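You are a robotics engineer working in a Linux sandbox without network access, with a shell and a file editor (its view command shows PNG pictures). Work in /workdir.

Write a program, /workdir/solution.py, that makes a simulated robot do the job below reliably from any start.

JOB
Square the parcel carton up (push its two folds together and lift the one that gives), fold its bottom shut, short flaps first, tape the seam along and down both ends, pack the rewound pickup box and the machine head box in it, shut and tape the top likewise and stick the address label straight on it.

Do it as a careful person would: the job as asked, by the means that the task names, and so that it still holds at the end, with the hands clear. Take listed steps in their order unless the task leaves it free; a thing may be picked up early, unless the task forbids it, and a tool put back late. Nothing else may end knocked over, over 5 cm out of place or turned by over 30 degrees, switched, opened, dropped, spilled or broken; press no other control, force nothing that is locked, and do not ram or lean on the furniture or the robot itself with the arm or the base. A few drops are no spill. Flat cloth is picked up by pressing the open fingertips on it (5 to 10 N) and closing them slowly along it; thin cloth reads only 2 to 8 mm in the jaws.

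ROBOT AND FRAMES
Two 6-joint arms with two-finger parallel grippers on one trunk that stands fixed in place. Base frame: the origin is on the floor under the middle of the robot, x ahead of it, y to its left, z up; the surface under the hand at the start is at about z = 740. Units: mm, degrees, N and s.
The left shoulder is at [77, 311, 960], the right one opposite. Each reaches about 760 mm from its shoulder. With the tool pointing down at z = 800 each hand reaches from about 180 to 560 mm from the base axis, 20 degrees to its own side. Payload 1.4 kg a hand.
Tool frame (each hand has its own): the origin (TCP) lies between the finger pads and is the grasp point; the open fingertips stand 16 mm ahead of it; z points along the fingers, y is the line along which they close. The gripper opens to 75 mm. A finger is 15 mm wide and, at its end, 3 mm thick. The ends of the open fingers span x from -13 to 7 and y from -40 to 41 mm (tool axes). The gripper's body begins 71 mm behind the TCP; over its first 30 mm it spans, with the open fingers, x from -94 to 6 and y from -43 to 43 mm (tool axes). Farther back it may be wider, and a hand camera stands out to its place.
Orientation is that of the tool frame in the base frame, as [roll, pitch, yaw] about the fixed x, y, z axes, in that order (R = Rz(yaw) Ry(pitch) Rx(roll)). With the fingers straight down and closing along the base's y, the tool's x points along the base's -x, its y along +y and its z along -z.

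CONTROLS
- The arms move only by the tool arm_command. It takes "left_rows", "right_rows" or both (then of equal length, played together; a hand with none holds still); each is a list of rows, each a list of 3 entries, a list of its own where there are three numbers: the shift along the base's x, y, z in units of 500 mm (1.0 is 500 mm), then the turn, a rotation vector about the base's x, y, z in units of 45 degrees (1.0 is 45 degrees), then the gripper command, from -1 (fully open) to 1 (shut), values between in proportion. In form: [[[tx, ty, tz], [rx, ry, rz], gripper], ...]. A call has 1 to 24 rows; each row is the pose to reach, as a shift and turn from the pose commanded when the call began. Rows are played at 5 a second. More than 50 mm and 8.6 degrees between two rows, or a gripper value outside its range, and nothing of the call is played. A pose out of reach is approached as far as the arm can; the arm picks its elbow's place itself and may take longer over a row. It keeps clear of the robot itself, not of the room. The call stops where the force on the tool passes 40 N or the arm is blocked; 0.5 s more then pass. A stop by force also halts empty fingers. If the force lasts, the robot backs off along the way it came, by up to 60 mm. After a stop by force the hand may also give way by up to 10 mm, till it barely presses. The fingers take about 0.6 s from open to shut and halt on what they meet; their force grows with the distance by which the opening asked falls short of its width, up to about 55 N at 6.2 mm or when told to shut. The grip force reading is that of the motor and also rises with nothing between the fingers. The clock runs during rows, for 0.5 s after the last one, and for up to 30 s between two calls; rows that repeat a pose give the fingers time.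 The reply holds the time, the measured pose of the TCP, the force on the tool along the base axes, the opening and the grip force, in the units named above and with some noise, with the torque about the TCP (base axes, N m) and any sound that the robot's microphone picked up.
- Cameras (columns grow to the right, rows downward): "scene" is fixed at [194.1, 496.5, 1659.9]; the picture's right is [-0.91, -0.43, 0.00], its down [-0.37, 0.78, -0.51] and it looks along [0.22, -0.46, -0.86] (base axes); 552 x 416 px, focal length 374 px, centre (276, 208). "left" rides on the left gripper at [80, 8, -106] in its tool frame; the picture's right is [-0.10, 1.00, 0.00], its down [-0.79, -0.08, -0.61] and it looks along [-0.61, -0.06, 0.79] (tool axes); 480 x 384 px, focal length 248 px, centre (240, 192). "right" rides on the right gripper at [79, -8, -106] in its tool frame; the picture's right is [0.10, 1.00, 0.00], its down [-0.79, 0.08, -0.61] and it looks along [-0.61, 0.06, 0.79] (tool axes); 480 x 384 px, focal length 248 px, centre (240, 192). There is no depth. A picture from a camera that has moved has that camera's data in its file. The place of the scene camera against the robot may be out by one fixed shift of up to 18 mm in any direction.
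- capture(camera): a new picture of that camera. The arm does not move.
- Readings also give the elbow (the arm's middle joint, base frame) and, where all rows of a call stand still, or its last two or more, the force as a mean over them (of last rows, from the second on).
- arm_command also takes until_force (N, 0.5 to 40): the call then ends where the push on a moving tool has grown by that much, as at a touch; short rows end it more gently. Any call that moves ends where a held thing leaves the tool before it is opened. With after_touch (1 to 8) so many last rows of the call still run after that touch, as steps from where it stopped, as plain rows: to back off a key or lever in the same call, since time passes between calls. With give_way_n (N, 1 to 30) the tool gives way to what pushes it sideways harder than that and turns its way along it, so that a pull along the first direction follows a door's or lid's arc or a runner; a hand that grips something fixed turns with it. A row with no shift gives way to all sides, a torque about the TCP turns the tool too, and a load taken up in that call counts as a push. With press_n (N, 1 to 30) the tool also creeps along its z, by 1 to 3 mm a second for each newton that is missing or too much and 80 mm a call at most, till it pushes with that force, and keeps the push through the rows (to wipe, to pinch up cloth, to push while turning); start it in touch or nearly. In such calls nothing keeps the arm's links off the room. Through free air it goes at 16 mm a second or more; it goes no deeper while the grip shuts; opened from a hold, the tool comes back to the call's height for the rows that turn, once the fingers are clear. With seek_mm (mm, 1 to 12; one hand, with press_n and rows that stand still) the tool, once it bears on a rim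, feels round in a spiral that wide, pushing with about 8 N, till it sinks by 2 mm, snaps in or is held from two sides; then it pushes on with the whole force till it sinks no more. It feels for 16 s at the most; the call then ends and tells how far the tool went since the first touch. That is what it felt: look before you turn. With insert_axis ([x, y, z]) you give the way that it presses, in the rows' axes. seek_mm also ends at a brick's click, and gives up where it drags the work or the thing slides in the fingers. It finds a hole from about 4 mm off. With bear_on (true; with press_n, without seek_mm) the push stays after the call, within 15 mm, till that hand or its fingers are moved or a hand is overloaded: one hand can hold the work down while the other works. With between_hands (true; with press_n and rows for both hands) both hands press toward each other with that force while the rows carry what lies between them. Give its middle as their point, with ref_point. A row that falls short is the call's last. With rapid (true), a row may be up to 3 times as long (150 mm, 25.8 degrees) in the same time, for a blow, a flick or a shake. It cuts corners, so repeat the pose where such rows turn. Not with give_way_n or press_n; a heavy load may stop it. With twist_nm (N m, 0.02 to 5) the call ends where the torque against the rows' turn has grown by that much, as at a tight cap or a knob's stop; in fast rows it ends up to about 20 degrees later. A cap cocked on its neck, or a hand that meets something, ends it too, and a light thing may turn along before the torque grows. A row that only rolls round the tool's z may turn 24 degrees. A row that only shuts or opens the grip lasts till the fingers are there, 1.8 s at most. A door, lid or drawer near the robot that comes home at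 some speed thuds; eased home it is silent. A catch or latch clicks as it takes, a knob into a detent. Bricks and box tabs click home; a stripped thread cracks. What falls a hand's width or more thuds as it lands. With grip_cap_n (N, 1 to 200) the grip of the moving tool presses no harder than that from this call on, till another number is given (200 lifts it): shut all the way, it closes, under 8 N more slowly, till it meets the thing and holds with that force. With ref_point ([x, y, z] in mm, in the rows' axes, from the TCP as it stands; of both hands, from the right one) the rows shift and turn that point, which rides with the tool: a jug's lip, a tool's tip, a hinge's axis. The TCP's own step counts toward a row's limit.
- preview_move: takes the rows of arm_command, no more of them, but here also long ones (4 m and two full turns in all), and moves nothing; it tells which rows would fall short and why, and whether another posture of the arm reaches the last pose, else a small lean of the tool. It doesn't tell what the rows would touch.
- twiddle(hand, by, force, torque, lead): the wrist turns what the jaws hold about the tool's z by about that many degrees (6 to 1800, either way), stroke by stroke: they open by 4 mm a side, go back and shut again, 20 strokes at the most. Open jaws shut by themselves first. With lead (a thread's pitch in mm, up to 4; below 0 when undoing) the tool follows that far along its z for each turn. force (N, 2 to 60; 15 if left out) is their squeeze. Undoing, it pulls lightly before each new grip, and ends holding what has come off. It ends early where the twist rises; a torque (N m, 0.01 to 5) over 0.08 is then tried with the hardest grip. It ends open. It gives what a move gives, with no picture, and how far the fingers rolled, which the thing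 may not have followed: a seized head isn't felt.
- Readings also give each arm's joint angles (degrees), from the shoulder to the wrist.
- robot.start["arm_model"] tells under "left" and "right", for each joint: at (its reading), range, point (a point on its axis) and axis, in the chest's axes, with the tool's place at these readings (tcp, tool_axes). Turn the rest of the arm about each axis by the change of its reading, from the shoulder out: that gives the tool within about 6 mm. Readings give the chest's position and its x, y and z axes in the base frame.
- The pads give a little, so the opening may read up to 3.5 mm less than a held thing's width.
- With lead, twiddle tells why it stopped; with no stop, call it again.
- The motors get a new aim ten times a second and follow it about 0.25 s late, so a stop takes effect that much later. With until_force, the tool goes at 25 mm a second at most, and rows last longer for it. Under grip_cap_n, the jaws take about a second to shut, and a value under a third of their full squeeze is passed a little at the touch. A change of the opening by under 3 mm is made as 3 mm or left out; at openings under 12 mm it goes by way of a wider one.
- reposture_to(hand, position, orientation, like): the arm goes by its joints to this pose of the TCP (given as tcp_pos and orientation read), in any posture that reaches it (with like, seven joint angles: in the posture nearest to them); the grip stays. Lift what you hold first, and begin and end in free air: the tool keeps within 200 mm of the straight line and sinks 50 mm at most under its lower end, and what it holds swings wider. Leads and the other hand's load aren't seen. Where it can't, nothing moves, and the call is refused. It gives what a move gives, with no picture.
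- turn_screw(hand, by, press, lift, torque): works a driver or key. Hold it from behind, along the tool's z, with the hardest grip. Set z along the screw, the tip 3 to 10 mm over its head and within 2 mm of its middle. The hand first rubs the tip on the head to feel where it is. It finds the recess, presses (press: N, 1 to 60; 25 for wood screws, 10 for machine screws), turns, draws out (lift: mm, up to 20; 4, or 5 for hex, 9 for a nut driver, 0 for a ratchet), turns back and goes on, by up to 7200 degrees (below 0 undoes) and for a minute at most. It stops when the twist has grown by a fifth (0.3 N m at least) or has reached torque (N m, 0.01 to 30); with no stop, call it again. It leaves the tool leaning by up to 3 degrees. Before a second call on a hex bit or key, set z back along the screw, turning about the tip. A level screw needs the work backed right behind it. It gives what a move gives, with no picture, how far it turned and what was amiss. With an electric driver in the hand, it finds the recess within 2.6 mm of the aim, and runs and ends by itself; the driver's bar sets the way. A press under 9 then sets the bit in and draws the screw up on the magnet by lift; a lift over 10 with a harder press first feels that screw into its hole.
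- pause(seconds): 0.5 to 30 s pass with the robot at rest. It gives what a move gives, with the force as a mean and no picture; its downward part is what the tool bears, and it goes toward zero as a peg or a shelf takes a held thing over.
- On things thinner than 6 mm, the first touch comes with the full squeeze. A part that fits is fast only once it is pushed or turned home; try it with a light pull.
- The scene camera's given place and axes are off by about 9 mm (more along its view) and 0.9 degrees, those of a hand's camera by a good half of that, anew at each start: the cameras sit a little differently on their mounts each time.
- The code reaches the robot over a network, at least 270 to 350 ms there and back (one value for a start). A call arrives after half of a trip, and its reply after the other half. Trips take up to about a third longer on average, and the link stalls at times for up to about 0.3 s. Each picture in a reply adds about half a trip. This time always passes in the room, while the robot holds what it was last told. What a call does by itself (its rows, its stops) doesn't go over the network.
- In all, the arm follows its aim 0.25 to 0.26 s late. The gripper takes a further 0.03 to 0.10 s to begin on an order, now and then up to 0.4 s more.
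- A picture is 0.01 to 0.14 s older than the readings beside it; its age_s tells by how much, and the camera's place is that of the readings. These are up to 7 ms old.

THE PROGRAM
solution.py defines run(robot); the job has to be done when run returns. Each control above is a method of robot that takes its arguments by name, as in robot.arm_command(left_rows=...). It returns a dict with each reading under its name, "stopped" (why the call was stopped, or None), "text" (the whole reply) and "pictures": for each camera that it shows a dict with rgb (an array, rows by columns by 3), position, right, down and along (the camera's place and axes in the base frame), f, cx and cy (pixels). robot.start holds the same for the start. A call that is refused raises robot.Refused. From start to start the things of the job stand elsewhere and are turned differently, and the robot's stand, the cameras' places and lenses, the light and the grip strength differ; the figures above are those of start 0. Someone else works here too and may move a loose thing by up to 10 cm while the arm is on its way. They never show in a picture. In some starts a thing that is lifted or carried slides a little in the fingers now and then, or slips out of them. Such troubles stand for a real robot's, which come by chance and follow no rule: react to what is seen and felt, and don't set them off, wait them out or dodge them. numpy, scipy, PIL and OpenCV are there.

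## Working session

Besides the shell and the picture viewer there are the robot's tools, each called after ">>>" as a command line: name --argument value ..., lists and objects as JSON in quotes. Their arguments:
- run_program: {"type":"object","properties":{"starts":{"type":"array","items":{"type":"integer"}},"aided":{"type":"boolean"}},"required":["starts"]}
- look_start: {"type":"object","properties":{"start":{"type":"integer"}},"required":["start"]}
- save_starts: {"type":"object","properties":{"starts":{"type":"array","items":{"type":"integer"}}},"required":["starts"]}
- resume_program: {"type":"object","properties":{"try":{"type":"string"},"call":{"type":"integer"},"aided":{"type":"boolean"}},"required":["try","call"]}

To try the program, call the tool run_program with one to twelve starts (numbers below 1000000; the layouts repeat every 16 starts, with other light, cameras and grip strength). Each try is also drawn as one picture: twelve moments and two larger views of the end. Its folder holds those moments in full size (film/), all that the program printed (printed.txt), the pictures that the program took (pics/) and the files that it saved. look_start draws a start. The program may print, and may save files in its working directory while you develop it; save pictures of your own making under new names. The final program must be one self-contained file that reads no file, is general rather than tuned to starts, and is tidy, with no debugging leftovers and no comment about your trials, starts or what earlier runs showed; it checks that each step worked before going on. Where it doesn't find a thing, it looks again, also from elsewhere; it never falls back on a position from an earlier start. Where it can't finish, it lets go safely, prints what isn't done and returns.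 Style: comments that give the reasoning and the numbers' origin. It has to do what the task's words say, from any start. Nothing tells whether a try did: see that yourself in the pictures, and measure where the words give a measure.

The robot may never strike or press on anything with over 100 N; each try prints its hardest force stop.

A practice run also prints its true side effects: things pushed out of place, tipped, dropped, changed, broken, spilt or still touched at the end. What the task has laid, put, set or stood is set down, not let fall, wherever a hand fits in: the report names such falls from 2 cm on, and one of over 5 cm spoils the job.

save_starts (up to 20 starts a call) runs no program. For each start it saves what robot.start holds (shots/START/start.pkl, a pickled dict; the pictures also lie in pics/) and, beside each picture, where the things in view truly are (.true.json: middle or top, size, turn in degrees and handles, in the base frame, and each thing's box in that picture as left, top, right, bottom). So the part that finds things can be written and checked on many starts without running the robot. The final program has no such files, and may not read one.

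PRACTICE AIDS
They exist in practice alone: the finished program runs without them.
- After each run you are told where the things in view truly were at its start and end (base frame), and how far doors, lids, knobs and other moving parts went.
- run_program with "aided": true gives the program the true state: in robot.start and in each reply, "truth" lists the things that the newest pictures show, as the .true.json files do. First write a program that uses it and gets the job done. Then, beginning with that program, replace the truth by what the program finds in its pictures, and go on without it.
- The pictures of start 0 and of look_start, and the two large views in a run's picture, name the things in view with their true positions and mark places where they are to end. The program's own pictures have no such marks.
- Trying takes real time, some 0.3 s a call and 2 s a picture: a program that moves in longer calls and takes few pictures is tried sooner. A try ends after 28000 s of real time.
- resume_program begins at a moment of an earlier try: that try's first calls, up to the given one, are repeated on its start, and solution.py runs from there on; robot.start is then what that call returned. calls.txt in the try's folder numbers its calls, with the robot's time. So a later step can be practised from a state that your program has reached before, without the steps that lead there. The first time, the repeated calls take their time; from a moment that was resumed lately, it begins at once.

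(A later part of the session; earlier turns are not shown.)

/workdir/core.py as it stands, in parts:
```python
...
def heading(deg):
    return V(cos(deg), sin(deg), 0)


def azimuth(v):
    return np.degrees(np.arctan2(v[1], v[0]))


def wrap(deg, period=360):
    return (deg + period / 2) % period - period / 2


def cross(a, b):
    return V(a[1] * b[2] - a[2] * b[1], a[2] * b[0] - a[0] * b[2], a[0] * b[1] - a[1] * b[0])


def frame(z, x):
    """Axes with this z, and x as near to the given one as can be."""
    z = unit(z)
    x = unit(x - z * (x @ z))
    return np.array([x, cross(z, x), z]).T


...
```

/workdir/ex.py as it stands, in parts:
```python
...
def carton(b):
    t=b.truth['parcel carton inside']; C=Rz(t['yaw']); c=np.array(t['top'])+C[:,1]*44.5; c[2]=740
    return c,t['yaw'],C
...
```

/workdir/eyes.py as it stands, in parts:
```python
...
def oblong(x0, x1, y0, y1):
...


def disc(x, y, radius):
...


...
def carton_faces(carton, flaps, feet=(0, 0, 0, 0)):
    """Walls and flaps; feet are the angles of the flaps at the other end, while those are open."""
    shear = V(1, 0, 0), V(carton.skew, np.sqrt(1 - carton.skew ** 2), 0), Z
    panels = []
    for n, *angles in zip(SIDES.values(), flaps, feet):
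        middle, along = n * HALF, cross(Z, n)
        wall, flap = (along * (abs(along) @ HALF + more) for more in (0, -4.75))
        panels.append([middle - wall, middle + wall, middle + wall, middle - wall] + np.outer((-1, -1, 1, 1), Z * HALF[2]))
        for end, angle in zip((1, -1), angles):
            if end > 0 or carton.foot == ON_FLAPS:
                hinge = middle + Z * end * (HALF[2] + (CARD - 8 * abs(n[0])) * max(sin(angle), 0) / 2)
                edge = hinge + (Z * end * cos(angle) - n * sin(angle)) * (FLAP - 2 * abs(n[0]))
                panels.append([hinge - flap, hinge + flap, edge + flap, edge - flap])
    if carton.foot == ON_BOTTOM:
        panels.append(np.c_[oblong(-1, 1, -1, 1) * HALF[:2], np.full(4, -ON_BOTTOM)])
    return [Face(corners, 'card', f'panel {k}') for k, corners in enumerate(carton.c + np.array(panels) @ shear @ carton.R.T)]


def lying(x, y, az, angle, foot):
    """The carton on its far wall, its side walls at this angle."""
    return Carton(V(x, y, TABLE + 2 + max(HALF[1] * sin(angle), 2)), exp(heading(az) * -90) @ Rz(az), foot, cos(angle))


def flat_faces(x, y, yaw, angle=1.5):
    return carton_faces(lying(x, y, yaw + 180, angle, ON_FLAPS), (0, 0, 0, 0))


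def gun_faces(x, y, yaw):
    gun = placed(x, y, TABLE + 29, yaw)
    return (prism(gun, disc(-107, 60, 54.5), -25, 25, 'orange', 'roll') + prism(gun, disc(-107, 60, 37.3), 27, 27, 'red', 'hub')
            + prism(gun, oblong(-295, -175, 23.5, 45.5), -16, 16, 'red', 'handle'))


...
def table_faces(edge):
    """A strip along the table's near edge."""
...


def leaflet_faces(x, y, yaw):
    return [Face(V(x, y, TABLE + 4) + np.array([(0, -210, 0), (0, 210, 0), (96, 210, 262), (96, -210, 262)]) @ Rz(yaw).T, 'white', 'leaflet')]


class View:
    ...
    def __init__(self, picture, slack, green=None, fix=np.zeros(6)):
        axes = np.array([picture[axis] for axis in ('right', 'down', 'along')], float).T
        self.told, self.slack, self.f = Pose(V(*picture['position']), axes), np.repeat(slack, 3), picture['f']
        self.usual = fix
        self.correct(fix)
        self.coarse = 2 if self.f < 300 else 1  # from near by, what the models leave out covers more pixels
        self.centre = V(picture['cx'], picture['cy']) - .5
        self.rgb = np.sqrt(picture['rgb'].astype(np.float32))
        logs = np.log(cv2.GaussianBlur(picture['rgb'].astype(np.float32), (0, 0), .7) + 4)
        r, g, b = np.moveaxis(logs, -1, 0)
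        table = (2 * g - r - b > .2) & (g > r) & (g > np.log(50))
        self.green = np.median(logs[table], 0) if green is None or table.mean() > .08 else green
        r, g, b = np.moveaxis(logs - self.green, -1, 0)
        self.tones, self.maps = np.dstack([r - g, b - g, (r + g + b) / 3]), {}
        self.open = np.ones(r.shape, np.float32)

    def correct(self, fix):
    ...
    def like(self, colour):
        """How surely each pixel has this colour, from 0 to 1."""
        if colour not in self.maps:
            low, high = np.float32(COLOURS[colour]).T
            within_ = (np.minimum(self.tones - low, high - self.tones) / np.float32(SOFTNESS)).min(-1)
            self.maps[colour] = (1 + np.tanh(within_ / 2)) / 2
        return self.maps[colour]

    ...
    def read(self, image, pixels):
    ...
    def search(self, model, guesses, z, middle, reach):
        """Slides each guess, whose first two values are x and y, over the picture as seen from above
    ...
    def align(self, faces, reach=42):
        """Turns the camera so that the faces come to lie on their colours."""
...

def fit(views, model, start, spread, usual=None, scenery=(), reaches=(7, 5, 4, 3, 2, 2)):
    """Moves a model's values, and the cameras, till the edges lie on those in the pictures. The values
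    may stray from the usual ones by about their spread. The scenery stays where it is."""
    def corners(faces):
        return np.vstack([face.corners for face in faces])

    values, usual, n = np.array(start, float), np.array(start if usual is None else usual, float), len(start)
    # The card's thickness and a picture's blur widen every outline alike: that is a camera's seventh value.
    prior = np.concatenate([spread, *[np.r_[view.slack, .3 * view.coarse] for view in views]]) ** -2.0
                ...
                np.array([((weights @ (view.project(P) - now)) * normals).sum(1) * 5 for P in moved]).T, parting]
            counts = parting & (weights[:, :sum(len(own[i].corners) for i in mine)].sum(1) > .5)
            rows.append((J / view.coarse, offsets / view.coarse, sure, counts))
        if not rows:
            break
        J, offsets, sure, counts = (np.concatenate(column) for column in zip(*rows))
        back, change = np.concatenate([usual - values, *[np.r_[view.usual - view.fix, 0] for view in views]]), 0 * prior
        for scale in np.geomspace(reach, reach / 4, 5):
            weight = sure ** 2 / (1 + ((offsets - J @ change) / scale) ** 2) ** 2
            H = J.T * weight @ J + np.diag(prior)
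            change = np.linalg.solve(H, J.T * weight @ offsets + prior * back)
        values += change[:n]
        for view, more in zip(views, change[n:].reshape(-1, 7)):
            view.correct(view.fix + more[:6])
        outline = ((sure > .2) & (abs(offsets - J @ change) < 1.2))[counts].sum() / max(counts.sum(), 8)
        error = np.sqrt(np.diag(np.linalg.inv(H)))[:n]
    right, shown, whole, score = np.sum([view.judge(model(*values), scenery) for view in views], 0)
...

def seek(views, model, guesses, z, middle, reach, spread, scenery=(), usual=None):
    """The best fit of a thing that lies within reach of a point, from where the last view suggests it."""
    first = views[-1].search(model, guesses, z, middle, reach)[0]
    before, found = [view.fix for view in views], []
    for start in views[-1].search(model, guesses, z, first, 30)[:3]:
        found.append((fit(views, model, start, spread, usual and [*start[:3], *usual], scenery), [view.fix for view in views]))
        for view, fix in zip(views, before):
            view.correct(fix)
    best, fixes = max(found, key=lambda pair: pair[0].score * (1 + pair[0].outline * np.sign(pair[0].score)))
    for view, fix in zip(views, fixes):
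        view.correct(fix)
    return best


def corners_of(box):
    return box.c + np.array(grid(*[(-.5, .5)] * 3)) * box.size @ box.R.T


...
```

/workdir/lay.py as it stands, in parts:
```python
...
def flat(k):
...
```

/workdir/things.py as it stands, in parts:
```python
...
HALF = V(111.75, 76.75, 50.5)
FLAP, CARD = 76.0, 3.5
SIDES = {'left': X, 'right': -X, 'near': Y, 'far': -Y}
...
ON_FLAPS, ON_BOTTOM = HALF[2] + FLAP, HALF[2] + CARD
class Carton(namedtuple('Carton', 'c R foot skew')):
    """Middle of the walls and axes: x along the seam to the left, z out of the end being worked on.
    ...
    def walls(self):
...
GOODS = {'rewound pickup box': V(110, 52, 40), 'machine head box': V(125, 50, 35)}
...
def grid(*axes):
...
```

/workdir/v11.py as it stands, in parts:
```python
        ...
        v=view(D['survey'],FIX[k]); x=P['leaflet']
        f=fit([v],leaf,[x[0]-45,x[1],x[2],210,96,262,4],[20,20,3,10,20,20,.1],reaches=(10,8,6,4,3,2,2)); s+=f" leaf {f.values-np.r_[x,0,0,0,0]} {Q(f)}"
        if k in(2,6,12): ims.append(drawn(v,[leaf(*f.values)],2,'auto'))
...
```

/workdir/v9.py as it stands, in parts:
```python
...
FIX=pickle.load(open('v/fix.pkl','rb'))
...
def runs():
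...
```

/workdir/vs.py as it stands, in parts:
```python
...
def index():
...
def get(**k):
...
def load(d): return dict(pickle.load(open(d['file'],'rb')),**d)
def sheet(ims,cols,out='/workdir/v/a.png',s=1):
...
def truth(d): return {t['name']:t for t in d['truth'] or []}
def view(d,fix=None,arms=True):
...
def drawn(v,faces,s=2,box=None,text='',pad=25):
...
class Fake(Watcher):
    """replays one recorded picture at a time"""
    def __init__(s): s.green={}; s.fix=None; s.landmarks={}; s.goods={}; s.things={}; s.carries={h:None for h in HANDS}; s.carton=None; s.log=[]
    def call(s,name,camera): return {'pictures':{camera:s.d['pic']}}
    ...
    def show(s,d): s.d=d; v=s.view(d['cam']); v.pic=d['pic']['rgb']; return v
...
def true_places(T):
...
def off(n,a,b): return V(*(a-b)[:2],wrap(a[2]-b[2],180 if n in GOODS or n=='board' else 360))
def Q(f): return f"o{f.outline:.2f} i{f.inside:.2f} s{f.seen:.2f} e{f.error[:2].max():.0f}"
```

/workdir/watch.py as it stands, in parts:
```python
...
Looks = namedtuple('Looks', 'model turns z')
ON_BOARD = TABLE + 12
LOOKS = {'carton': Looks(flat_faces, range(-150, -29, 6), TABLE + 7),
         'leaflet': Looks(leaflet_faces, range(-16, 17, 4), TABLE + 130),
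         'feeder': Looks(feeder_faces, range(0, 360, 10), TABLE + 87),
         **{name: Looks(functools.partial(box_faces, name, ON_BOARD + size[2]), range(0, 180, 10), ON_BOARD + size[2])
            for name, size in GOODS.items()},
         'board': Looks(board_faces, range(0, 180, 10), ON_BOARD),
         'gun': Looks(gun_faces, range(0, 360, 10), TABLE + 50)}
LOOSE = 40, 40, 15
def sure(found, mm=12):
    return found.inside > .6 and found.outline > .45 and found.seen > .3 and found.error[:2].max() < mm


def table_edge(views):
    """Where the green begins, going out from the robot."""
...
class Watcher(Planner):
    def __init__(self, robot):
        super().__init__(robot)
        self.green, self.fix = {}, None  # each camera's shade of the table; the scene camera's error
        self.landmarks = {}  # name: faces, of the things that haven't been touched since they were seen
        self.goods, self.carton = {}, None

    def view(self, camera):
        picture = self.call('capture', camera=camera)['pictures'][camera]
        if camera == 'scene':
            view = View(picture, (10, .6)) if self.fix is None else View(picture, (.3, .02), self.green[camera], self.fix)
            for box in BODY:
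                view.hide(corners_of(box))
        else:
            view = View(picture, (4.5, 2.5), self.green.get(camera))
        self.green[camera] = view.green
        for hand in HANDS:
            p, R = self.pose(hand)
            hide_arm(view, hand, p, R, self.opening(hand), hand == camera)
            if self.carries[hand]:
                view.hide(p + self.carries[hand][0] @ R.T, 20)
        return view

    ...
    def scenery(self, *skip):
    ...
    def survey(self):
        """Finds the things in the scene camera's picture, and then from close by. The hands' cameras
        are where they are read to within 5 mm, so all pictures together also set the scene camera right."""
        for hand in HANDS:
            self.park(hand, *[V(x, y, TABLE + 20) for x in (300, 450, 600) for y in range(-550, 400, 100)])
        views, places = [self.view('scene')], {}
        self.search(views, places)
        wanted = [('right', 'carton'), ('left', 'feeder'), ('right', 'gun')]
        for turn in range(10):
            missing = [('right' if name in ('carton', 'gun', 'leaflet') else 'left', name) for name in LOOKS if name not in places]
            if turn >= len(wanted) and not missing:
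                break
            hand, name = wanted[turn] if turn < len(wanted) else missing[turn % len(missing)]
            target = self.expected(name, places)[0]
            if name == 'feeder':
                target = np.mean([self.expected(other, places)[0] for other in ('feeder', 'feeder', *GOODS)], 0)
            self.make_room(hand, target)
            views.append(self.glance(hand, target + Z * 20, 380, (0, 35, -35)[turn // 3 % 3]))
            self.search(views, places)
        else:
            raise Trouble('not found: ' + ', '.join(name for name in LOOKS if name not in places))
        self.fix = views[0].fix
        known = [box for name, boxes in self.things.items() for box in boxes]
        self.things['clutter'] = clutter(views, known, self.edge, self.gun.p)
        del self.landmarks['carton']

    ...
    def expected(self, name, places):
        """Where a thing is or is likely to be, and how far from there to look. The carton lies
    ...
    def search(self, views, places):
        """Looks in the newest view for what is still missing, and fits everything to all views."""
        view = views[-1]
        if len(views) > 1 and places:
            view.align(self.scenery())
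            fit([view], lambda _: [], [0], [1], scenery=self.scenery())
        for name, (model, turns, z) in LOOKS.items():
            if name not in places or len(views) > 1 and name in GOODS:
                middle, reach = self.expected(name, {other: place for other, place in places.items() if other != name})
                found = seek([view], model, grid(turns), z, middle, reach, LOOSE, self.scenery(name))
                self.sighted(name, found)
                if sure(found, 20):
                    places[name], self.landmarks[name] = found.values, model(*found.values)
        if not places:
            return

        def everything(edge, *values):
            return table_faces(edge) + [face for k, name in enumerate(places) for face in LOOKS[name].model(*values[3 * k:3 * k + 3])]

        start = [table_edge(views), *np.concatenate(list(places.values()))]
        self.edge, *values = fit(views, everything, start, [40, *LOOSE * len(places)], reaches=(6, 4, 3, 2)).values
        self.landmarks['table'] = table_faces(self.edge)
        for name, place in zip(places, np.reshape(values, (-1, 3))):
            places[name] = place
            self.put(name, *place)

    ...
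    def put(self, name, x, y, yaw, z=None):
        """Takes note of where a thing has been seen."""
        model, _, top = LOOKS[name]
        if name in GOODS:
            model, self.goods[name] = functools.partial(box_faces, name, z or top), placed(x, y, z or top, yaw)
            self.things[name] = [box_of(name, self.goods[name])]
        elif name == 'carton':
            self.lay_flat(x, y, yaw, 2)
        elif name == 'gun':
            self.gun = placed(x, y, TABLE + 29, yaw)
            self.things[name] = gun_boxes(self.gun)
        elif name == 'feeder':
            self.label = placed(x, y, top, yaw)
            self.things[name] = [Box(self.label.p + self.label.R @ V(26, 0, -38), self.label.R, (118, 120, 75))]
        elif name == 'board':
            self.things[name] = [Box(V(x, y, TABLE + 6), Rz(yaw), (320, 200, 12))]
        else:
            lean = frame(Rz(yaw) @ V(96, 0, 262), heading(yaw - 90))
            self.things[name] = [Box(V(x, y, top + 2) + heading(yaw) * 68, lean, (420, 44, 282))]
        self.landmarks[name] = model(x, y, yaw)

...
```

View /workdir/v/a.png

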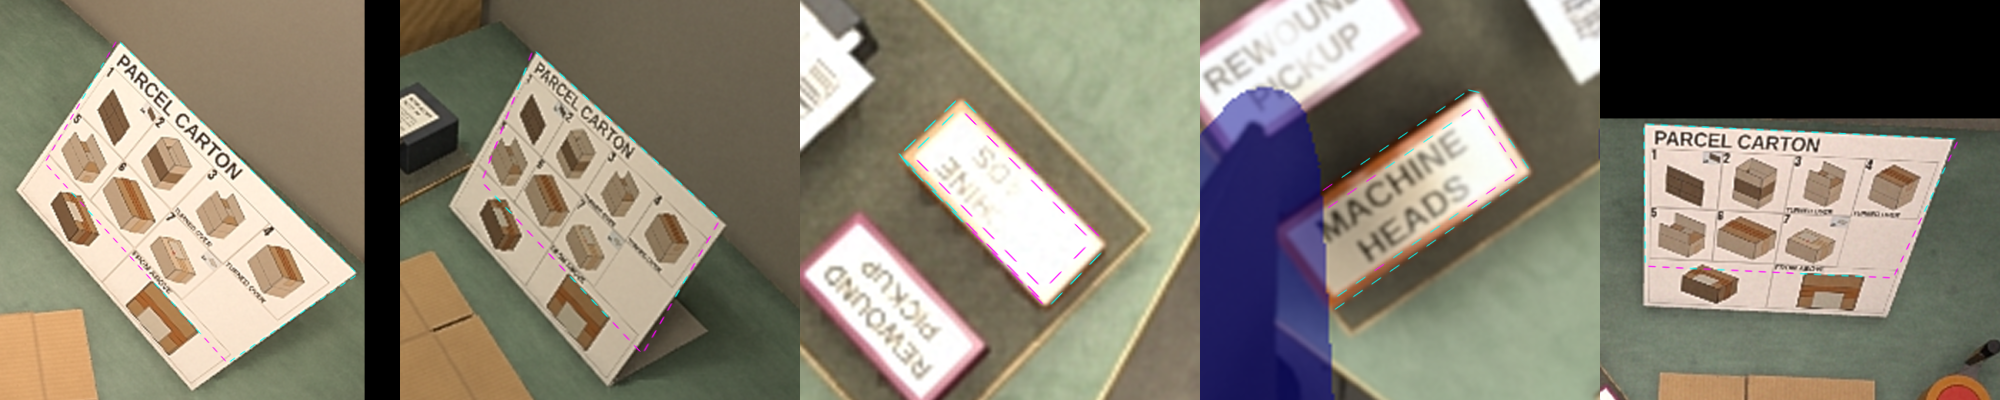

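```bash
cd /workdir; sed -i 's/\[x\[0\]-45,x\[1\],x\[2\],210,96,262,4\],\[20,20,3,10,20,20,.1\]/[x[0]-96,x[1],x[2],210,180,262,3],[20,20,3,10,30,3,.1]/' v11.py; python v11.py | sed 's/.*leaf/leaf/' | grep leaf | head -8
cat > v12.py <<'E'
from vs import *
from v9 import runs,FIX
import json,lay
np.set_printoptions(precision=1,suppress=True,linewidth=200)
for k in 6,7,15,5,1:
    r=runs()[k]
    D={d['tag']:load(d) for d in get(run=r,k=k,step='survey') if d['tag'] in('survey','gun','flat','board')}
    T=json.load(open(f'known/{k}.json'))
    for d in D.values(): T.update(truth(d))
    P=true_places(T); w=Fake(); views=[]; places={}
    for tag in 'survey','flat','board','gun':
        views.append(w.show(D[tag])); w.search(views,places)
    F=[f for n,x in P.items() if n!='leaflet' for f in LOOKS[n].model(*x)]
    print(k,off('carton',places['carton'],P['carton']))
    for v,tag in zip(views,('survey','flat','board','gun')):
        a=v.fix.copy(); v.align(F); fit([v],lambda z:F,[0],[1]); fit([v],lambda z:F,[0],[1]); print('  ',tag,'joint',a,'true',v.fix)
E
python v12.py
```

```text
leaf [-98.   -0.1  -0.4 210.1 150.5 262.1   3. ] o1.00 i0.79 s1.00 e2
leaf [-96.2  -0.5   0.2 210.6 151.5 261.6   3. ] o1.00 i0.77 s0.97 e1
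leaf [-96.1   5.9   0.4 211.6 152.5 262.2   3. ] o1.00 i0.78 s1.00 e1
leaf [-96.5  -8.    0.5 211.3 152.7 261.5   3. ] o0.97 i0.77 s1.00 e1
leaf [-95.9   7.    0.3 210.9 152.5 262.    3. ] o0.98 i0.75 s0.98 e1
leaf [-94.2  -3.8   0.  212.2 153.3 262.8   3. ] o1.00 i0.81 s1.00 e2
leaf [-95.8 -11.6   0.2 212.  153.4 262.    3. ] o1.00 i0.77 s1.00 e1
leaf [-96.   -1.1  -0.1 211.8 153.3 262.3   3. ] o0.98 i0.78 s0.97 e1
6 [-2.8  6.1  1.6]
   survey joint [  1.2 -10.6   2.1  -0.5   0.   -0.6] true [ 2.3 -4.2 -6.  -0.3  0.3 -1.5]
   flat joint [-0.5  1.8 -4.1 -0.  -0.1  0.6] true [-0.7 -1.6 -2.6 -0.1 -0.3 -1. ]
   board joint [-0.2  1.1 -4.8  1.9  2.2  1.9] true [ 3.8 -0.1 -8.8  1.3  0.8  1.3]
   gun joint [ 0.5 -0.7 -4.9 -1.  -0.2  0.3] true [ 0.3  0.7 -7.5 -1.9  0.4 -0.1]
7 [-12.5   8.    0.2]
   survey joint [  2.    5.3 -14.3   0.2   0.2  -0.6] true [  8.5   2.8 -13.9  -0.   -0.1  -0.6]
   flat joint [-0.2 -0.7  3.7 -0.6  2.  -4.7] true [-0.3 -1.5  1.  -1.4 -0.1 -4.2]
   board joint [-0.5  0.4 -0.7  0.1  2.1 -0.7] true [ 2.3 -0.  -1.7 -0.9  0.8 -0.8]
   gun joint [ 0.4 -0.9  3.1 -0.1  2.5 -4.4] true [ 0.1 -0.7 -0.  -1.2  0.1 -3.6]
15 [-14.   -2.7  -0.2]
   survey joint [-2.7  4.  -6.1  0.1  0.4  0.3] true [  4.8   7.6 -11.   -0.1   0.1   0.4]
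   flat joint [-0.3 -1.4  0.6 -0.8  1.6 -2.7] true [ 0.9 -1.2 -0.1 -0.4 -0.1 -2.8]
   board joint [ 0.5  0.8 -3.1  0.2  1.4  1.2] true [ 3.7  0.1 -4.6  0.5  0.   1.5]
   gun joint [ 0.6 -0.2  1.  -0.9  1.6 -2.2] true [ 0.6  0.4 -1.7 -0.5 -0.7 -2.2]
5 [8.3 4.3 0.3]
   survey joint [  5.3  -3.4 -14.3   0.2   0.1  -0.2] true [  3.6  -9.5 -16.4   0.2   0.3  -0.2]
   flat joint [ 0.6 -3.  -4.2 -1.3  2.7 -1.2] true [-0.5 -3.2 -5.1 -1.8  3.4 -1.2]
   board joint [-2.5  2.7  4.7 -1.7 -2.2  0.8] true [-4.8 -0.9  5.2 -2.  -1.5  0.8]
   gun joint [ 0.9  1.2 -1.6  2.6  1.8  0.4] true [-0.4  2.2 -4.1  2.5  2.4 -1.2]
1 [-6.9  6.1 -0.1]
   survey joint [-8.1 12.5  2.8 -0.1  0.3  0.2] true [-6.1  6.7  1.9 -0.2  0.2  0.3]
   flat joint [-0.5 -0.1 -0.3  1.2  3.6  0.4] true [-0.6 -1.3 -1.1  0.5  2.5  0.6]
   board joint [ 1.6 -4.   4.   4.1 -0.8 -3.5] true [ 2.6 -6.5  3.7  3.4 -1.5 -3.3]
   gun joint [0.8 1.9 2.7 3.2 0.1 0.8] true [ 0.8 -0.3  5.3  2.3 -1.1  0.7]
```

```bash
cd /workdir; python - <<'E'
s=open('eyes.py').read()
s=s.replace("np.array([(0, -210, 0), (0, 210, 0), (96, 210, 262), (96, -210, 262)])","np.array([(-96, -211, 0), (-96, 211, 0), (56, 211, 262), (56, -211, 262)])").replace("V(x, y, TABLE + 4) +","V(x, y, TABLE + 3) +")
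s=s.replace("scenery=(), reaches=(7, 5, 4, 3, 2, 2)):","scenery=(), reaches=(7, 5, 4, 3, 2, 2), trust=1):")
s=s.replace("weight = sure ** 2 / (1 + ((offsets - J @ change) / scale) ** 2) ** 2","weight = trust * sure ** 2 / (1 + ((offsets - J @ change) / scale) ** 2) ** 2")
s=s.replace("        self.open = np.ones(r.shape, np.float32)","        self.open, self.glare = np.ones(r.shape, np.float32), np.float32(picture['rgb'][..., 0] > 245)")
s=s.replace("            self.maps[colour] = (1 + np.tanh(within_ / 2)) / 2","            self.maps[colour] = np.maximum((1 + np.tanh(within_ / 2)) / 2, self.glare * .7 * (colour in ('rim', 'purple')))")
open('eyes.py','w').write(s)
s=open('watch.py').read()
s=s.replace("""            lean = frame(Rz(yaw) @ V(96, 0, 262), heading(yaw - 90))
            self.things[name] = [Box(V(x, y, top + 2) + heading(yaw) * 68, lean, (420, 44, 282))]""","""            self.things[name] = [Box(V(x, y, top), frame(Rz(yaw) @ V(152, 0, 262), heading(yaw - 90)), (422, 40, 305))]""")
s=s.replace("""         'board': Looks(board_faces, range(0, 180, 10), ON_BOARD),
""","""         'board': Looks(board_faces, (), ON_BOARD),
""")
s=s.replace("""            if name not in places or len(views) > 1 and name in GOODS:
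""","""            if name == 'board':
                if name not in places and 'feeder' in places:
                    places[name] = V(*self.expected(name, places)[0][:2], places['feeder'][2])
            elif name not in places or name in (*GOODS, 'gun'):
""")
s=s.replace("return found.inside > .6 and found.outline > .45","return found.inside > .5 and found.outline > .4 and found.inside + found.outline > 1.15")
s=s.replace("reaches=(6, 4, 3, 2)).values","reaches=self.REACHES, trust=self.TRUST).values")
open('watch.py','w').write(s)
E
cat > v13.py <<'E'
from vs import *
from v9 import runs
import json,sys
from multiprocessing import Pool
cv2.setNumThreads(1)
np.set_printoptions(precision=0,suppress=True,linewidth=200)
def one(a):
    k,r=a
    D={d['tag']:load(d) for d in get(run=r,k=k,step='survey') if d['tag'] in('survey','gun','flat','board')}
    T=json.load(open(f'known/{k}.json'))
    for d in D.values(): T.update(truth(d))
    P=true_places(T); w=Fake(); views=[]; places={}
    for tag in 'survey','flat','board','gun':
        views.append(w.show(D[tag])); w.search(views,places)
    return [off(n,places[n],P[n]) if n in P and n in places else V(0,0,0)*np.nan for n in LOOKS],[n for n in LOOKS if n not in places]
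R=sorted(runs().items())
for Fake.TRUST,Fake.REACHES in eval(sys.argv[1]):
    with Pool(2) as p: O=p.map(one,R)
    E=np.array([o[0] for o in O]); print(Fake.TRUST,Fake.REACHES,'missing',[o[1] for o in O if o[1]]); print(' carton',np.linalg.norm(E[:,0,:2],axis=1),'mean',E[:,0].mean(0),'yaw',np.abs(E[:,0,2]).max().round(1))
    print(' rms',{n[:4]:(float(np.sqrt(np.nanmean((E[:,i,:2]**2).sum(1))).round(1)),float(np.nanmax(np.linalg.norm(E[:,i,:2],axis=1)).round(0)),float(np.nanmax(abs(E[:,i,2])).round(1))) for i,n in enumerate(LOOKS)})
E
export OMP_NUM_THREADS=1; time python v13.py "[(1,(6,4,3,2)),(5,(6,4,3,2,2)),(25,(6,4,3,2,2))]"
```

```text
1 (6, 4, 3, 2) missing []
 carton [ 2.  8.  8.  1.  3.  9.  6. 12.  8.  7.  9.  8.  7.  1.  6. 11.] mean [-1.  3.  0.] yaw 1.5
 rms {'cart': (7.2, 12.0, 1.5), 'leaf': (7.2, 10.0, 0.8), 'feed': (7.1, 13.0, 0.9), 'rewo': (7.5, 13.0, 0.9), 'mach': (7.2, 12.0, 0.8), 'boar': (8.1, 15.0, 0.9), 'gun': (7.1, 11.0, 1.6)}
5 (6, 4, 3, 2, 2) missing []
 carton [ 4. 12.  8.  1.  3.  6.  8. 14.  9.  7. 10. 10.  8.  3.  4. 16.] mean [-3.  4.  0.] yaw 1.0
 rms {'cart': (8.7, 16.0, 1.0), 'leaf': (8.2, 15.0, 0.5), 'feed': (8.3, 14.0, 0.9), 'rewo': (8.6, 15.0, 0.9), 'mach': (8.3, 14.0, 1.1), 'boar': (9.3, 16.0, 0.7), 'gun': (8.4, 14.0, 1.8)}
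25 (6, 4, 3, 2, 2) missing []
 carton [ 6. 11.  9.  1.  3.  8. 10. 15.  8.  8. 11. 14.  9.  4.  4. 20.] mean [-5.  4.  0.] yaw 0.6
 rms {'cart': (10.0, 20.0, 0.6), 'leaf': (9.2, 19.0, 0.9), 'feed': (9.6, 20.0, 1.0), 'rewo': (9.9, 20.0, 0.9), 'mach': (9.7, 19.0, 1.5), 'boar': (10.5, 21.0, 0.6), 'gun': (9.1, 17.0, 2.0)}
real	2m39.605s
user	5m11.733s
sys	0m1.394s
```

```bash
cd /workdir; cat > v14.py <<'E'
from vs import *
from v9 import runs,FIX
import json,sys,lay
from multiprocessing import Pool
cv2.setNumThreads(1)
np.set_printoptions(precision=1,suppress=True,linewidth=200)
def setup(k,r):
    D={d['tag']:load(d) for d in get(run=r,k=k,step='survey') if d['tag'] in('survey','gun','flat','board')}
    T=json.load(open(f'known/{k}.json'))
    for d in D.values(): T.update(truth(d))
    P=true_places(T); w=Fake(); views=[w.show(D[t]) for t in('survey','flat','board','gun')]
    F=[f for n,x in P.items() if n!='leaflet' for f in LOOKS[n].model(*x)]
    views[0].correct(FIX[k])
    for v in views[1:]: v.align(F); fit([v],lambda z:F,[0],[1])
    return P,views
def sc(faces,x,y,yaw,sx,sy,dz,top):
    R=Rz(yaw); o=V(x,y,TABLE); return [f._replace(corners=o+((f.corners-o)@R*V(1+sx/100,1+sy/100,1+top/100)+Z*dz)@R.T) for f in faces]
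def one(a):
    P,views=setup(*a); out={}
    for n in LOOKS:
        if n not in P: continue
        rest=[f for m,x in P.items() if m not in(n,'leaflet') for f in LOOKS[m].model(*x)]
        keep=[v.fix for v in views]
        f=fit(views,lambda x,y,yaw,*m:sc(LOOKS[n].model(x,y,yaw),x,y,yaw,*m),[*P[n],0,0,0,0],[9,9,3,3,3,3,3],scenery=rest,reaches=(3,2,2),trust=10)
        for v,x in zip(views,keep): v.correct(x)
        d=f.values-np.r_[P[n],0,0,0,0]; d[:2]=(np.r_[d[:2],0]@Rz(P[n][2]))[:2]; out[n]=d
    return out
if __name__=='__main__':
    with Pool(2) as p: O=p.map(one,sorted(runs().items()))
    for n in LOOKS: E=np.array([o[n] for o in O if n in o]); print(n[:7],'mean',np.median(E,0),'sd',E.std(0))
E
export OMP_NUM_THREADS=1; time python v14.py
```

```text
carton mean [-0.2  0.3  0.2 -0.7  0.2  2.5  0.6] sd [1.1 0.6 0.3 0.2 0.3 1.4 0.2]
leaflet mean [ 0.2 -1.9  0.   0.2  0.  -0.4 -0.1] sd [1.5 1.2 0.3 0.8 0.3 1.7 0.4]
feeder mean [-0.1  0.  -0.2  0.6  0.6  0.9 -0.5] sd [0.5 0.4 0.3 0.8 0.6 0.9 0.6]
rewound mean [-0.   0.2 -0.1 -0.5 -0.6 -0.9 -1.2] sd [0.6 0.5 0.2 0.5 0.9 1.1 1.1]
machine mean [-0.2 -0.2 -0.  -1.   0.3  0.3 -1.2] sd [0.5 0.4 0.3 2.1 0.8 0.9 1. ]
board mean [-0.2 -0.2 -0.2 -0.7 -0.4 -0.5 -0.1] sd [1.2 1.2 0.3 0.5 0.6 1.  0.2]
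gun mean [ 1.3  0.4  0.6  0.6  0.4 -1.1 -3.1] sd [2.2 2.7 0.4 0.8 1.  2.1 1.5]
real	0m10.182s
user	0m19.441s
sys	0m0.193s
```

```bash
cd /workdir; python - <<'E'
s=open('eyes.py').read()
s=s.replace("Carton(V(x, y, TABLE + 2 + max(HALF[1] * sin(angle), 2)), exp(heading(az) * -90) @ Rz(az), foot, cos(angle))","Carton(V(x, y, TABLE + CARD + HALF[1] * sin(angle)), exp(heading(az) * -90) @ Rz(az), foot, cos(angle))")
s=s.replace("def flat_faces(x, y, yaw, angle=1.5):","def flat_faces(x, y, yaw, angle=2.2):")
s=s.replace("shear = V(1, 0, 0), V(carton.skew, np.sqrt(1 - carton.skew ** 2), 0), Z","# The folds take up a little of the walls.\n    shear = X, V(.983 * carton.skew, np.sqrt(1 - carton.skew ** 2), 0), Z")
s=s.replace("disc(-107, 60, 54.5), -25, 25,","disc(-106, 60, 54.8), -25, 23,").replace("disc(-107, 60, 37.3), 27, 27,","disc(-106, 60, 37.5), 24.5, 24.5,").replace("oblong(-295, -175, 23.5, 45.5), -16, 16,","oblong(-295, -175, 23.5, 45.5), -16, 14,")
open('eyes.py','w').write(s)
E
cat > v15.py <<'E'
from v14 import *
def one(a):
    P,views=setup(*a); out=[]; keep=[v.fix for v in views]
    if 'leaflet' not in P: P['leaflet']=seek(views[:1],leaflet_faces,grid(range(-16,17,4)),870,V(*P['carton'][:2],0)+X*270,300,LOOSE).values
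    for skip,trust in VAR:
        for v,x in zip(views,keep): v.correct(x)
        N=[n for n in LOOKS if n in P and n not in skip]
        def ev(edge,*x): return ([] if 'table' in skip else table_faces(edge))+[f for k,n in enumerate(N) for f in LOOKS[n].model(*x[3*k:3*k+3])]
        f=fit(views,ev,[table_edge(views),*np.concatenate([P[n] for n in N])],[40,*LOOSE*len(N)],reaches=(4,3,2,2),trust=trust)
        out.append(np.r_[f.values[1:4]-P[N[0]],(views[0].fix-keep[0])[2]])
    return out
VAR=[((),1),((),5),(('table',),5),(('leaflet',),5),(('gun',),5),(('board',),5),(('carton',),5),(('table','leaflet','gun'),5)]
with Pool(2) as p: O=np.array(p.map(one,sorted(runs().items())))
for i,v in enumerate(VAR): print(v,'mean',O[:,i].mean(0),'sd',O[:,i].std(0),'rms %.1f'%np.sqrt((O[:,i,:2]**2).sum(1).mean()),np.linalg.norm(O[:,i,:2],axis=1).round().astype(int))
E
export OMP_NUM_THREADS=1; python v14.py; time python v15.py
```

```text
carton mean [-0.8  0.3  0.1 -0.1  0.1  0.7  0.4] sd [0.7 0.4 0.3 0.2 0.2 1.3 0.3]
leaflet mean [-0.6 -1.6  0.  -0.4 -0.1  0.3  0. ] sd [1.3 0.9 0.3 0.8 0.3 1.7 0.4]
feeder mean [ 0.3  0.1 -0.2  0.9  1.   0.8 -0.6] sd [0.6 0.5 0.3 0.8 0.7 0.8 0.9]
rewound mean [-0.5  0.2 -0.1 -0.4 -0.6 -0.7 -1.4] sd [0.6 0.5 0.2 0.5 0.9 1.1 1.2]
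machine mean [-0.2 -0.2  0.  -1.   0.3  0.4 -1.2] sd [0.5 0.4 0.3 2.1 0.9 0.8 1. ]
board mean [-0.  -0.1 -0.1 -0.6 -0.4 -0.2 -0.1] sd [1.3 1.  0.3 0.4 0.6 1.1 0.2]
gun mean [-0.   1.1  0.6  0.1 -0.2  1.  -1.5] sd [1.7 2.  0.4 0.8 0.9 1.7 1.2]
((), 1) mean [-1.7  3.2  0.1 -0.3] sd [4.9 2.8 0.4 2.3] rms 6.7 [ 2  9  6  1  3  8  4 11  7  8  6  8  6  4  4 11]
((), 5) mean [-2.9  4.1  0.1  0.5] sd [5.5 3.1 0.3 2.6] rms 8.1 [ 5 12  8  2  3  7  4 13  7  8  6 10  6  6  4 15]
(('table',), 5) mean [-1.6  4.9  0.4  1.2] sd [5.2 3.2 0.5 2.4] rms 8.0 [ 4 12  8  2  8  9  6 11  7  8  6 10  6  6  4 12]
(('leaflet',), 5) mean [-3.8  4.6  0.1 -1. ] sd [6.  2.9 0.4 4. ] rms 9.0 [ 6 13 10  2  5  7  5 15  7  9  8 10  6  9  4 16]
(('gun',), 5) mean [-2.9  3.2  0.1  1.1] sd [5.5 2.7 0.3 2.6] rms 7.5 [ 5 11  6  1  5  7  3 12  8  7  5  7  6  5  6 14]
(('board',), 5) mean [-2.9  4.1  0.1  0.4] sd [5.6 3.1 0.3 2.5] rms 8.1 [ 5 12  8  2  3  7  5 13  7  8  6 10  6  6  4 15]
(('carton',), 5) mean [-3.7  0.8  0.1  0.9] sd [5.  5.9 0.3 2.5] rms 8.6 [ 6  7  6 20  5  6  3 11 11  6  2 11  7  2  3 12]
(('table', 'leaflet', 'gun'), 5) mean [-1.5  4.1  0.3  1.1] sd [5.  3.1 0.6 4.4] rms 7.3 [ 4 11  8  2  2  9  5  8  6  7  6  9  5  8  4 12]
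real	0m18.844s
user	0m36.345s
sys	0m0.264s
```

```bash
cd /workdir; cat > v16.py <<'E'
from v14 import *
def one(a):
    k,r=a
    D=[load(d) for d in get(run=r,k=k,step='survey') if d['tag'] in('survey','gun','flat','board') or d['tag'].startswith('fingers') and d['cam']!='scene']
    T=json.load(open(f'known/{k}.json'))
    for d in D: T.update(truth(d))
    P=true_places(T); F=[f for n,x in P.items() if n!='leaflet' for f in LOOKS[n].model(*x)]
    s=view(D[0],FIX[k]); L=seek([s],leaflet_faces,grid(range(-16,17,4)),870,V(*P['carton'][:2],0)+X*270,300,LOOSE).values; F+=leaflet_faces(*L)
    e=fit([s],table_faces,[table_edge([s])],[40]).values[0]; F+=table_faces(e); out=[]
    for d in D[1:]:
        v=view(d); v.align(F); fit([v],lambda z:F,[0],[1]); v.slack=np.repeat((15,4),3); f=fit([v],lambda z:F,[0],[1],reaches=(3,2,2,2),trust=10)
        p,R=d['pose'][d['cam']]; out.append(dict(k=k,h=d['cam'],tag=d['tag'],o=f.outline,fix=v.fix,p=p,R=R,c=v.told.p))
    return out
if __name__=='__main__':
    with Pool(2) as p: O=sum(p.map(one,sorted(runs().items())),[])
    pickle.dump(O,open('v/hands.pkl','wb'))
E
export OMP_NUM_THREADS=1; python v16.py; cat > v17.py <<'E'
from vs import *
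np.set_printoptions(precision=1,suppress=True,linewidth=200)
O=[o for o in pickle.load(open('v/hands.pkl','rb')) if o['o']>.5]; print(len(O))
for h in HANDS:
  for g in(0,1):
    S=[o for o in O if o['h']==h and (o['tag'][:4]=='fing')==g]; F=np.array([o['fix'] for o in S]); Tl=np.array([np.r_[o['fix'][:3]@o['R'],o['fix'][3:]@o['R']] for o in S])
    print(h,g,len(S),'base',F.mean(0),F.std(0),'tool',Tl.mean(0),Tl.std(0))
# pivot in tool axes
A=[];b=[]
for o in O:
    w=np.radians(o['fix'][3:]@o['R']); c=(o['c']-o['p'])@o['R']; d=o['fix'][:3]@o['R']
    W=np.array([cross(w,e) for e in np.eye(3)]).T
    A.append(np.c_[-W,np.eye(3),o['R'].T]); b.append(d-W@c)
A=np.vstack(A);b=np.concatenate(b); x=np.linalg.lstsq(A,b,rcond=None)[0]; r=(b-A@x).reshape(-1,3); print('pivot',x[:3],'tool mean',x[3:6],'base mean',x[6:],'resid',r.std(0))
rb=np.array([o['R']@q for o,q in zip(O,r)]); print('resid base',rb.std(0))
# within one start and hand
for name,vals in('raw',np.array([o['fix'] for o in O])),('resid',r):
    key=[(o['k'],o['h']) for o in O]; w=np.array([v-np.mean([u for u,kk in zip(vals,key) if kk==k_],0) for v,k_ in zip(vals,key)]); print(name,'within',w.std(0)*1.13)
E
python v17.py
```

```text
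136
left 0 16 base [ 5.7  0.5 -2.7  0.9  1.2 -0.2] [7.7 6.3 7.8 2.4 1.9 1.9] tool [ 1.7  3.7  4.7  1.3 -0.1  0.9] [3.9 8.3 8.8 2.2 1.3 2.5]
left 1 44 base [ 3.7 -1.3 -0.8  0.7  1.2  0. ] [8.6 6.  6.8 2.3 2.8 1.1] tool [-2.4  2.4  2.5 -0.1  0.4 -0.5] [7.4 5.9 8.  1.3 1.2 3.6]
right 0 32 base [ 4.7 -4.1  1.5  0.4  0.9 -0.8] [9.2 6.4 6.3 1.9 2.1 2. ] tool [ 0.5  4.4 -0.8 -0.2 -0.2  0.8] [6.  9.6 7.6 2.3 1.5 2.2]
right 1 44 base [-1.5 -6.3 -1.2  1.1 -0.8 -0.5] [5.9 6.2 6.1 1.2 2.1 1.1] tool [ 1.9 -1.1 -5.  -0.6 -0.7  0.7] [5.6 6.5 7.1 1.2 1.1 2.3]
pivot [ 14.1   5.1 -20.8] tool mean [ 1.7  1.9 -2.9] base mean [ 3.4 -3.6 -2.3] resid [5.7 5.1 7.9]
resid base [6.7 6.1 6.2]
raw within [5.7 5.6 5.7 1.5 1.4 0.9]
resid within [4.4 4.3 5.3]
```

```bash
cd /workdir; python - <<'E'
s=open('eyes.py').read()
s=s.replace("The carton on its far wall, its side","The carton on its near wall, its side")
a=s.index("def seek("); b=s.index("def corners_of")
s=s[:a]+'''def seek(views, model, guesses, z, middle, reach, spread, scenery=()):
    """The best fit of a thing that lies within reach of a point, from where each view suggests it."""
    before, found = [view.fix for view in views], []
    for view in views:
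        first = view.search(model, guesses, z, middle, reach)[0]
        for start in view.search(model, guesses, z, first, 30)[:3]:
            for other in views:
                if other.coarse > 1:
                    other.align([*model(*start), *scenery])
            found.append((fit(views, model, start, spread, None, scenery, (11, 7, 5, 4, 3, 2, 2)), [other.fix for other in views]))
            for other, fix in zip(views, before):
                other.correct(fix)
    best, fixes = max(found, key=lambda pair: merit(pair[0]))
    for view, fix in zip(views, fixes):
        view.correct(fix)
    return best


def merit(found):
    return found.score * (1 + found.outline * np.sign(found.score))


'''+s[b:]
open('eyes.py','w').write(s)
s=open('watch.py').read()
s=s.replace("reaches=self.REACHES, trust=self.TRUST).values","reaches=(6, 4, 3, 2, 2), trust=2).values").replace("(4.5, 2.5)","(6, 2.2)")
s=s.replace("wanted = [('right', 'carton'), ('left', 'feeder'), ('right', 'gun')]","wanted = [('left', 'carton'), ('left', 'feeder'), ('right', 'carton'), ('right', 'gun')]").replace("[turn // 3 % 3]","[turn // 4 % 3]").replace("for turn in range(10):","for turn in range(11):")
s+='''
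    # ------------------------------------------------------------ following the carton

    def carton_model(self):
        """The carton as it is thought to be: a function of its place, its turn, the angle between its
        walls and those of its flaps; the values of these; and the height of its middle."""
        if self.carton is None:
            middle = self.flat.p + self.flat.R[:, 0] * HALF[1] * cos(self.angle)
            carton = lying(*middle[:2], azimuth(-self.flat.R[:, 0]), self.angle, ON_FLAPS)
        else:
            carton = self.carton

        def model(x, y, az, angle, *flaps):
            if carton.R[2, 2] < .5:
                return lying(x, y, az, np.clip(angle, 2.2, 140), carton.foot), flaps
            return Carton(V(x, y, TABLE + carton.foot), Rz(az), carton.foot, cos(angle)), flaps

        flaps = [self.flaps[side] * (carton.R[2, 2] > .5) for side in SIDES]
        return model, V(*carton.c[:2], azimuth(carton.R[:, 0]), np.degrees(np.arccos(carton.skew)), *flaps), carton.c[2]

    def fit_carton(self, views, reach):
        shape, (x, y, az, angle, *flaps), z = self.carton_model()

        def model(*values):
            return carton_faces(*shape(*values))

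        angles = (angle, 2.2, 20, 40, 60, 75, 87, 105) if self.carton is None and reach > 50 else (angle,)
        guesses = grid(az + np.arange(-reach // 18, reach // 18 + 1) * 6, angles, *zip(flaps))
        spread = *LOOSE, 12, *[.5 if self.carton is None else 7] * 4
        return seek(views, model, guesses, z, V(x, y, 0), reach, spread, self.scenery('carton'))
'''
s=s.replace("        self.goods, self.carton = {}, None","        self.goods, self.carton, self.flaps = {}, None, dict.fromkeys(SIDES, 0)")
open('watch.py','w').write(s)
v=open('vs.py').read()
v=v.replace("s.carton=None; s.log=[]","s.carton=None; s.log=[]; s.flaps=dict.fromkeys(SIDES,0)")
v+='''
def phase2(d): return d['state'].get('carton') is not None and d['state']['carton'].foot==ON_BOTTOM
def true_carton(T,c):
    """x,y,az,angle,flaps for a believed carton c"""
    if 'parcel carton inside' not in T: return None
    t=T['parcel carton inside']; top=np.array(t['top'],float); W=[T[n]['now'] if 'back' not in n else 180-T[n]['now'] for n in T if n.endswith('wall') and 'now' in T[n]]
    if not W: return None
    a=W[0]; az=azimuth(c.R[:,0]); R=Rz(wrap(t['yaw']-az,180))@c.R; two=c.foot==ON_BOTTOM
    m=top+R[:,2]*44.5*(1 if two else -1)-R[:,0]*76.75*cos(a)
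    if c.R[2,2]>.5: m=m+R[:,1]*76.75*(1-sin(a))*(-1 if two else 1)
    end='top' if two else 'bottom'; N=dict(left='left',right='right',near='back' if two else 'front',far='front' if two else 'back')
    return V(*m[:2],azimuth(R[:,0]),180-a if two else a,*[T.get(f'parcel carton {N[s]} {end} flap',{}).get('now',np.nan) for s in SIDES])
'''
open('vs.py','w').write(v)
E
cat > v18.py <<'E'
from v14 import *
import time
np.set_printoptions(precision=0,suppress=True,linewidth=200)
def prep(d):
    w=Fake(); k=d['k']; w.fix=FIX[k]; S=d['state']; T=json.load(open(f'known/{k}.json')); T.update(truth(d)); P=true_places(T)
    w.green={'scene':None}
    for n in 'feeder','board','leaflet':
        if n in P: w.put(n,*P[n])
    w.carton=S.get('carton'); w.flaps=S.get('flaps',w.flaps); w.flat=S.get('flat'); w.angle=2.2; w.carries=S.get('carries',w.carries)
    if w.carton is None:
        c=lying(0,0,azimuth(-w.flat.R[:,0]),2,ON_FLAPS); t=true_carton(truth(d),c); w.angle=87 if t is not None and t[3]>50 else 2.2
    else: c=w.carton; t=true_carton(truth(d),c)
    return w,t
def one(d):
    d=load(d)
    try: w,t=prep(d)
    except Exception as e: return None
    if t is None: return None
    t0=time.time(); v=w.show(d); f=w.fit_carton([v],130); e=f.values-t; e[2]=wrap(e[2],180); sh=w.carton_model()[0]
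    return dict(d=(d['run'],d['k'],d['n'],d['step'],d['cam']),e=e,f=f,t=t,time=time.time()-t0,im=drawn(v,[carton_faces(*sh(*f.values))],2,'auto',f"{d['run']}_{d['k']} {d['step']}\n{e}\n{Q(f)}"))
if __name__=='__main__':
    D=get(tag=lambda t:t in('find','flat'),step=lambda s:s!='survey',k=lambda k:k<16,run=lambda r:r>=50); print(len(D))
    with Pool(2) as p: O=[o for o in p.map(one,D) if o]
    pickle.dump(O,open('v/finds.pkl','wb')); print(len(O),np.mean([o['time'] for o in O]))
    for st in sorted({o['d'][3] for o in O}):
        E=np.array([o['e'] for o in O if o['d'][3]==st]); print(st,len(E),'med',np.nanmedian(E,0),'mad',np.nanmedian(abs(E),0),'max',np.nanmax(abs(E),0))
    B=sorted(O,key=lambda o:-(np.linalg.norm(o['e'][:2])/2+abs(o['e'][2])+abs(o['e'][3])/2))[:12]; sheet([o['im'] for o in B],4)
E
export OMP_NUM_THREADS=1; time python v18.py 2>&1 | grep -v -i warn
```

```text
261
209 0.3725791696156041
find1 17 med [-2.  1.  0. 50.  0.  0. -0. -0.] mad [ 5.  9.  1. 50.  1.  0.  0.  1.] max [71. 71. 58. 86.  3.  2.  2.  3.]
find2 22 med [-2.  0.  0. -0.  1. -1. -0. -1.] mad [2. 2. 0. 0. 1. 1. 1. 1.] max [4. 7. 1. 1. 3. 3. 3. 3.]
find3 5 med [-2. -0.  0. -0. -4. -4. -0. -0.] mad [3. 3. 0. 0. 4. 4. 0. 1.] max [35. 84.  0.  3. 86.  4. 75. 89.]
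find3b 5 med [-3. -1. -0.  0. -4. -4. -0. -0.] mad [3. 1. 0. 0. 4. 4. 1. 1.] max [ 5. 65. 90.  6. 86.  4. 73. 90.]
find5 2 med [ 1.  1.  1. -1. 43. 29. 43. 46.] mad [ 1.  1.  1.  1. 43. 30. 46. 46.] max [ 2.  2.  3.  2. 86. 59. 89. 89.]
find6 1 med [-1. -1. -0.  0.  1. -0.  2.  0.] mad [1. 1. 0. 0. 1. 0. 2. 0.] max [1. 1. 0. 0. 1. 0. 2. 0.]
findl1 22 med [-2.  0.  0. -0.  3. -1.  1. -1.] mad [2. 1. 0. 0. 6. 1. 1. 2.] max [  8.   7.   1.   1. 129.   3.   2.   3.]
findl2 1 med [ 0. -2. -0. -0.  3. -2.  0. -2.] mad [0. 2. 0. 0. 3. 2. 0. 2.] max [0. 2. 0. 0. 3. 2. 0. 2.]
findr1 21 med [-2. -0.  0. -0.  2.  5.  0. -2.] mad [2. 1. 0. 0. 4. 6. 1. 2.] max [ 9.  7.  1.  1. 36. 46.  3.  5.]
findr2 1 med [ 3. -1. -0.  0.  2.  1. -1. -1.] mad [3. 1. 0. 0. 2. 1. 1. 1.] max [3. 1. 0. 0. 2. 1. 1. 1.]
flare1 17 med [-1.  0.  0. -0.  0. -1. -0. -2.] mad [2. 1. 0. 0. 1. 1. 1. 2.] max [6. 5. 1. 1. 2. 3. 2. 3.]
near 8 med [-1.  0.  0.  1.  0.  0. -0.  0.] mad [1. 1. 0. 1. 0. 0. 0. 0.] max [3. 5. 1. 3. 0. 0. 0. 0.]
place1 1 med [-3.  3. -1.  1.  1. -3.  1.  2.] mad [3. 3. 1. 1. 1. 3. 1. 2.] max [3. 3. 1. 1. 1. 3. 1. 2.]
placer1 12 med [-2. -2.  0. -0. -1.  3.  1. -3.] mad [2. 2. 0. 0. 3. 3. 1. 3.] max [ 4.  7.  1.  1. 35. 41.  2.  6.]
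square 72 med [-1.  1. -0.  1.  0.  0. -0. -0.] mad [1. 1. 0. 1. 0. 0. 0. 0.] max [6. 8. 1. 7. 1. 1. 1. 1.]
tape1 2 med [-2.  1. -0. -0. -4. -4. -2.  0.] mad [2. 1. 0. 0. 4. 4. 2. 0.] max [2. 2. 0. 0. 4. 4. 3. 1.]
real	0m43.086s
user	1m19.910s
sys	0m0.591s
```

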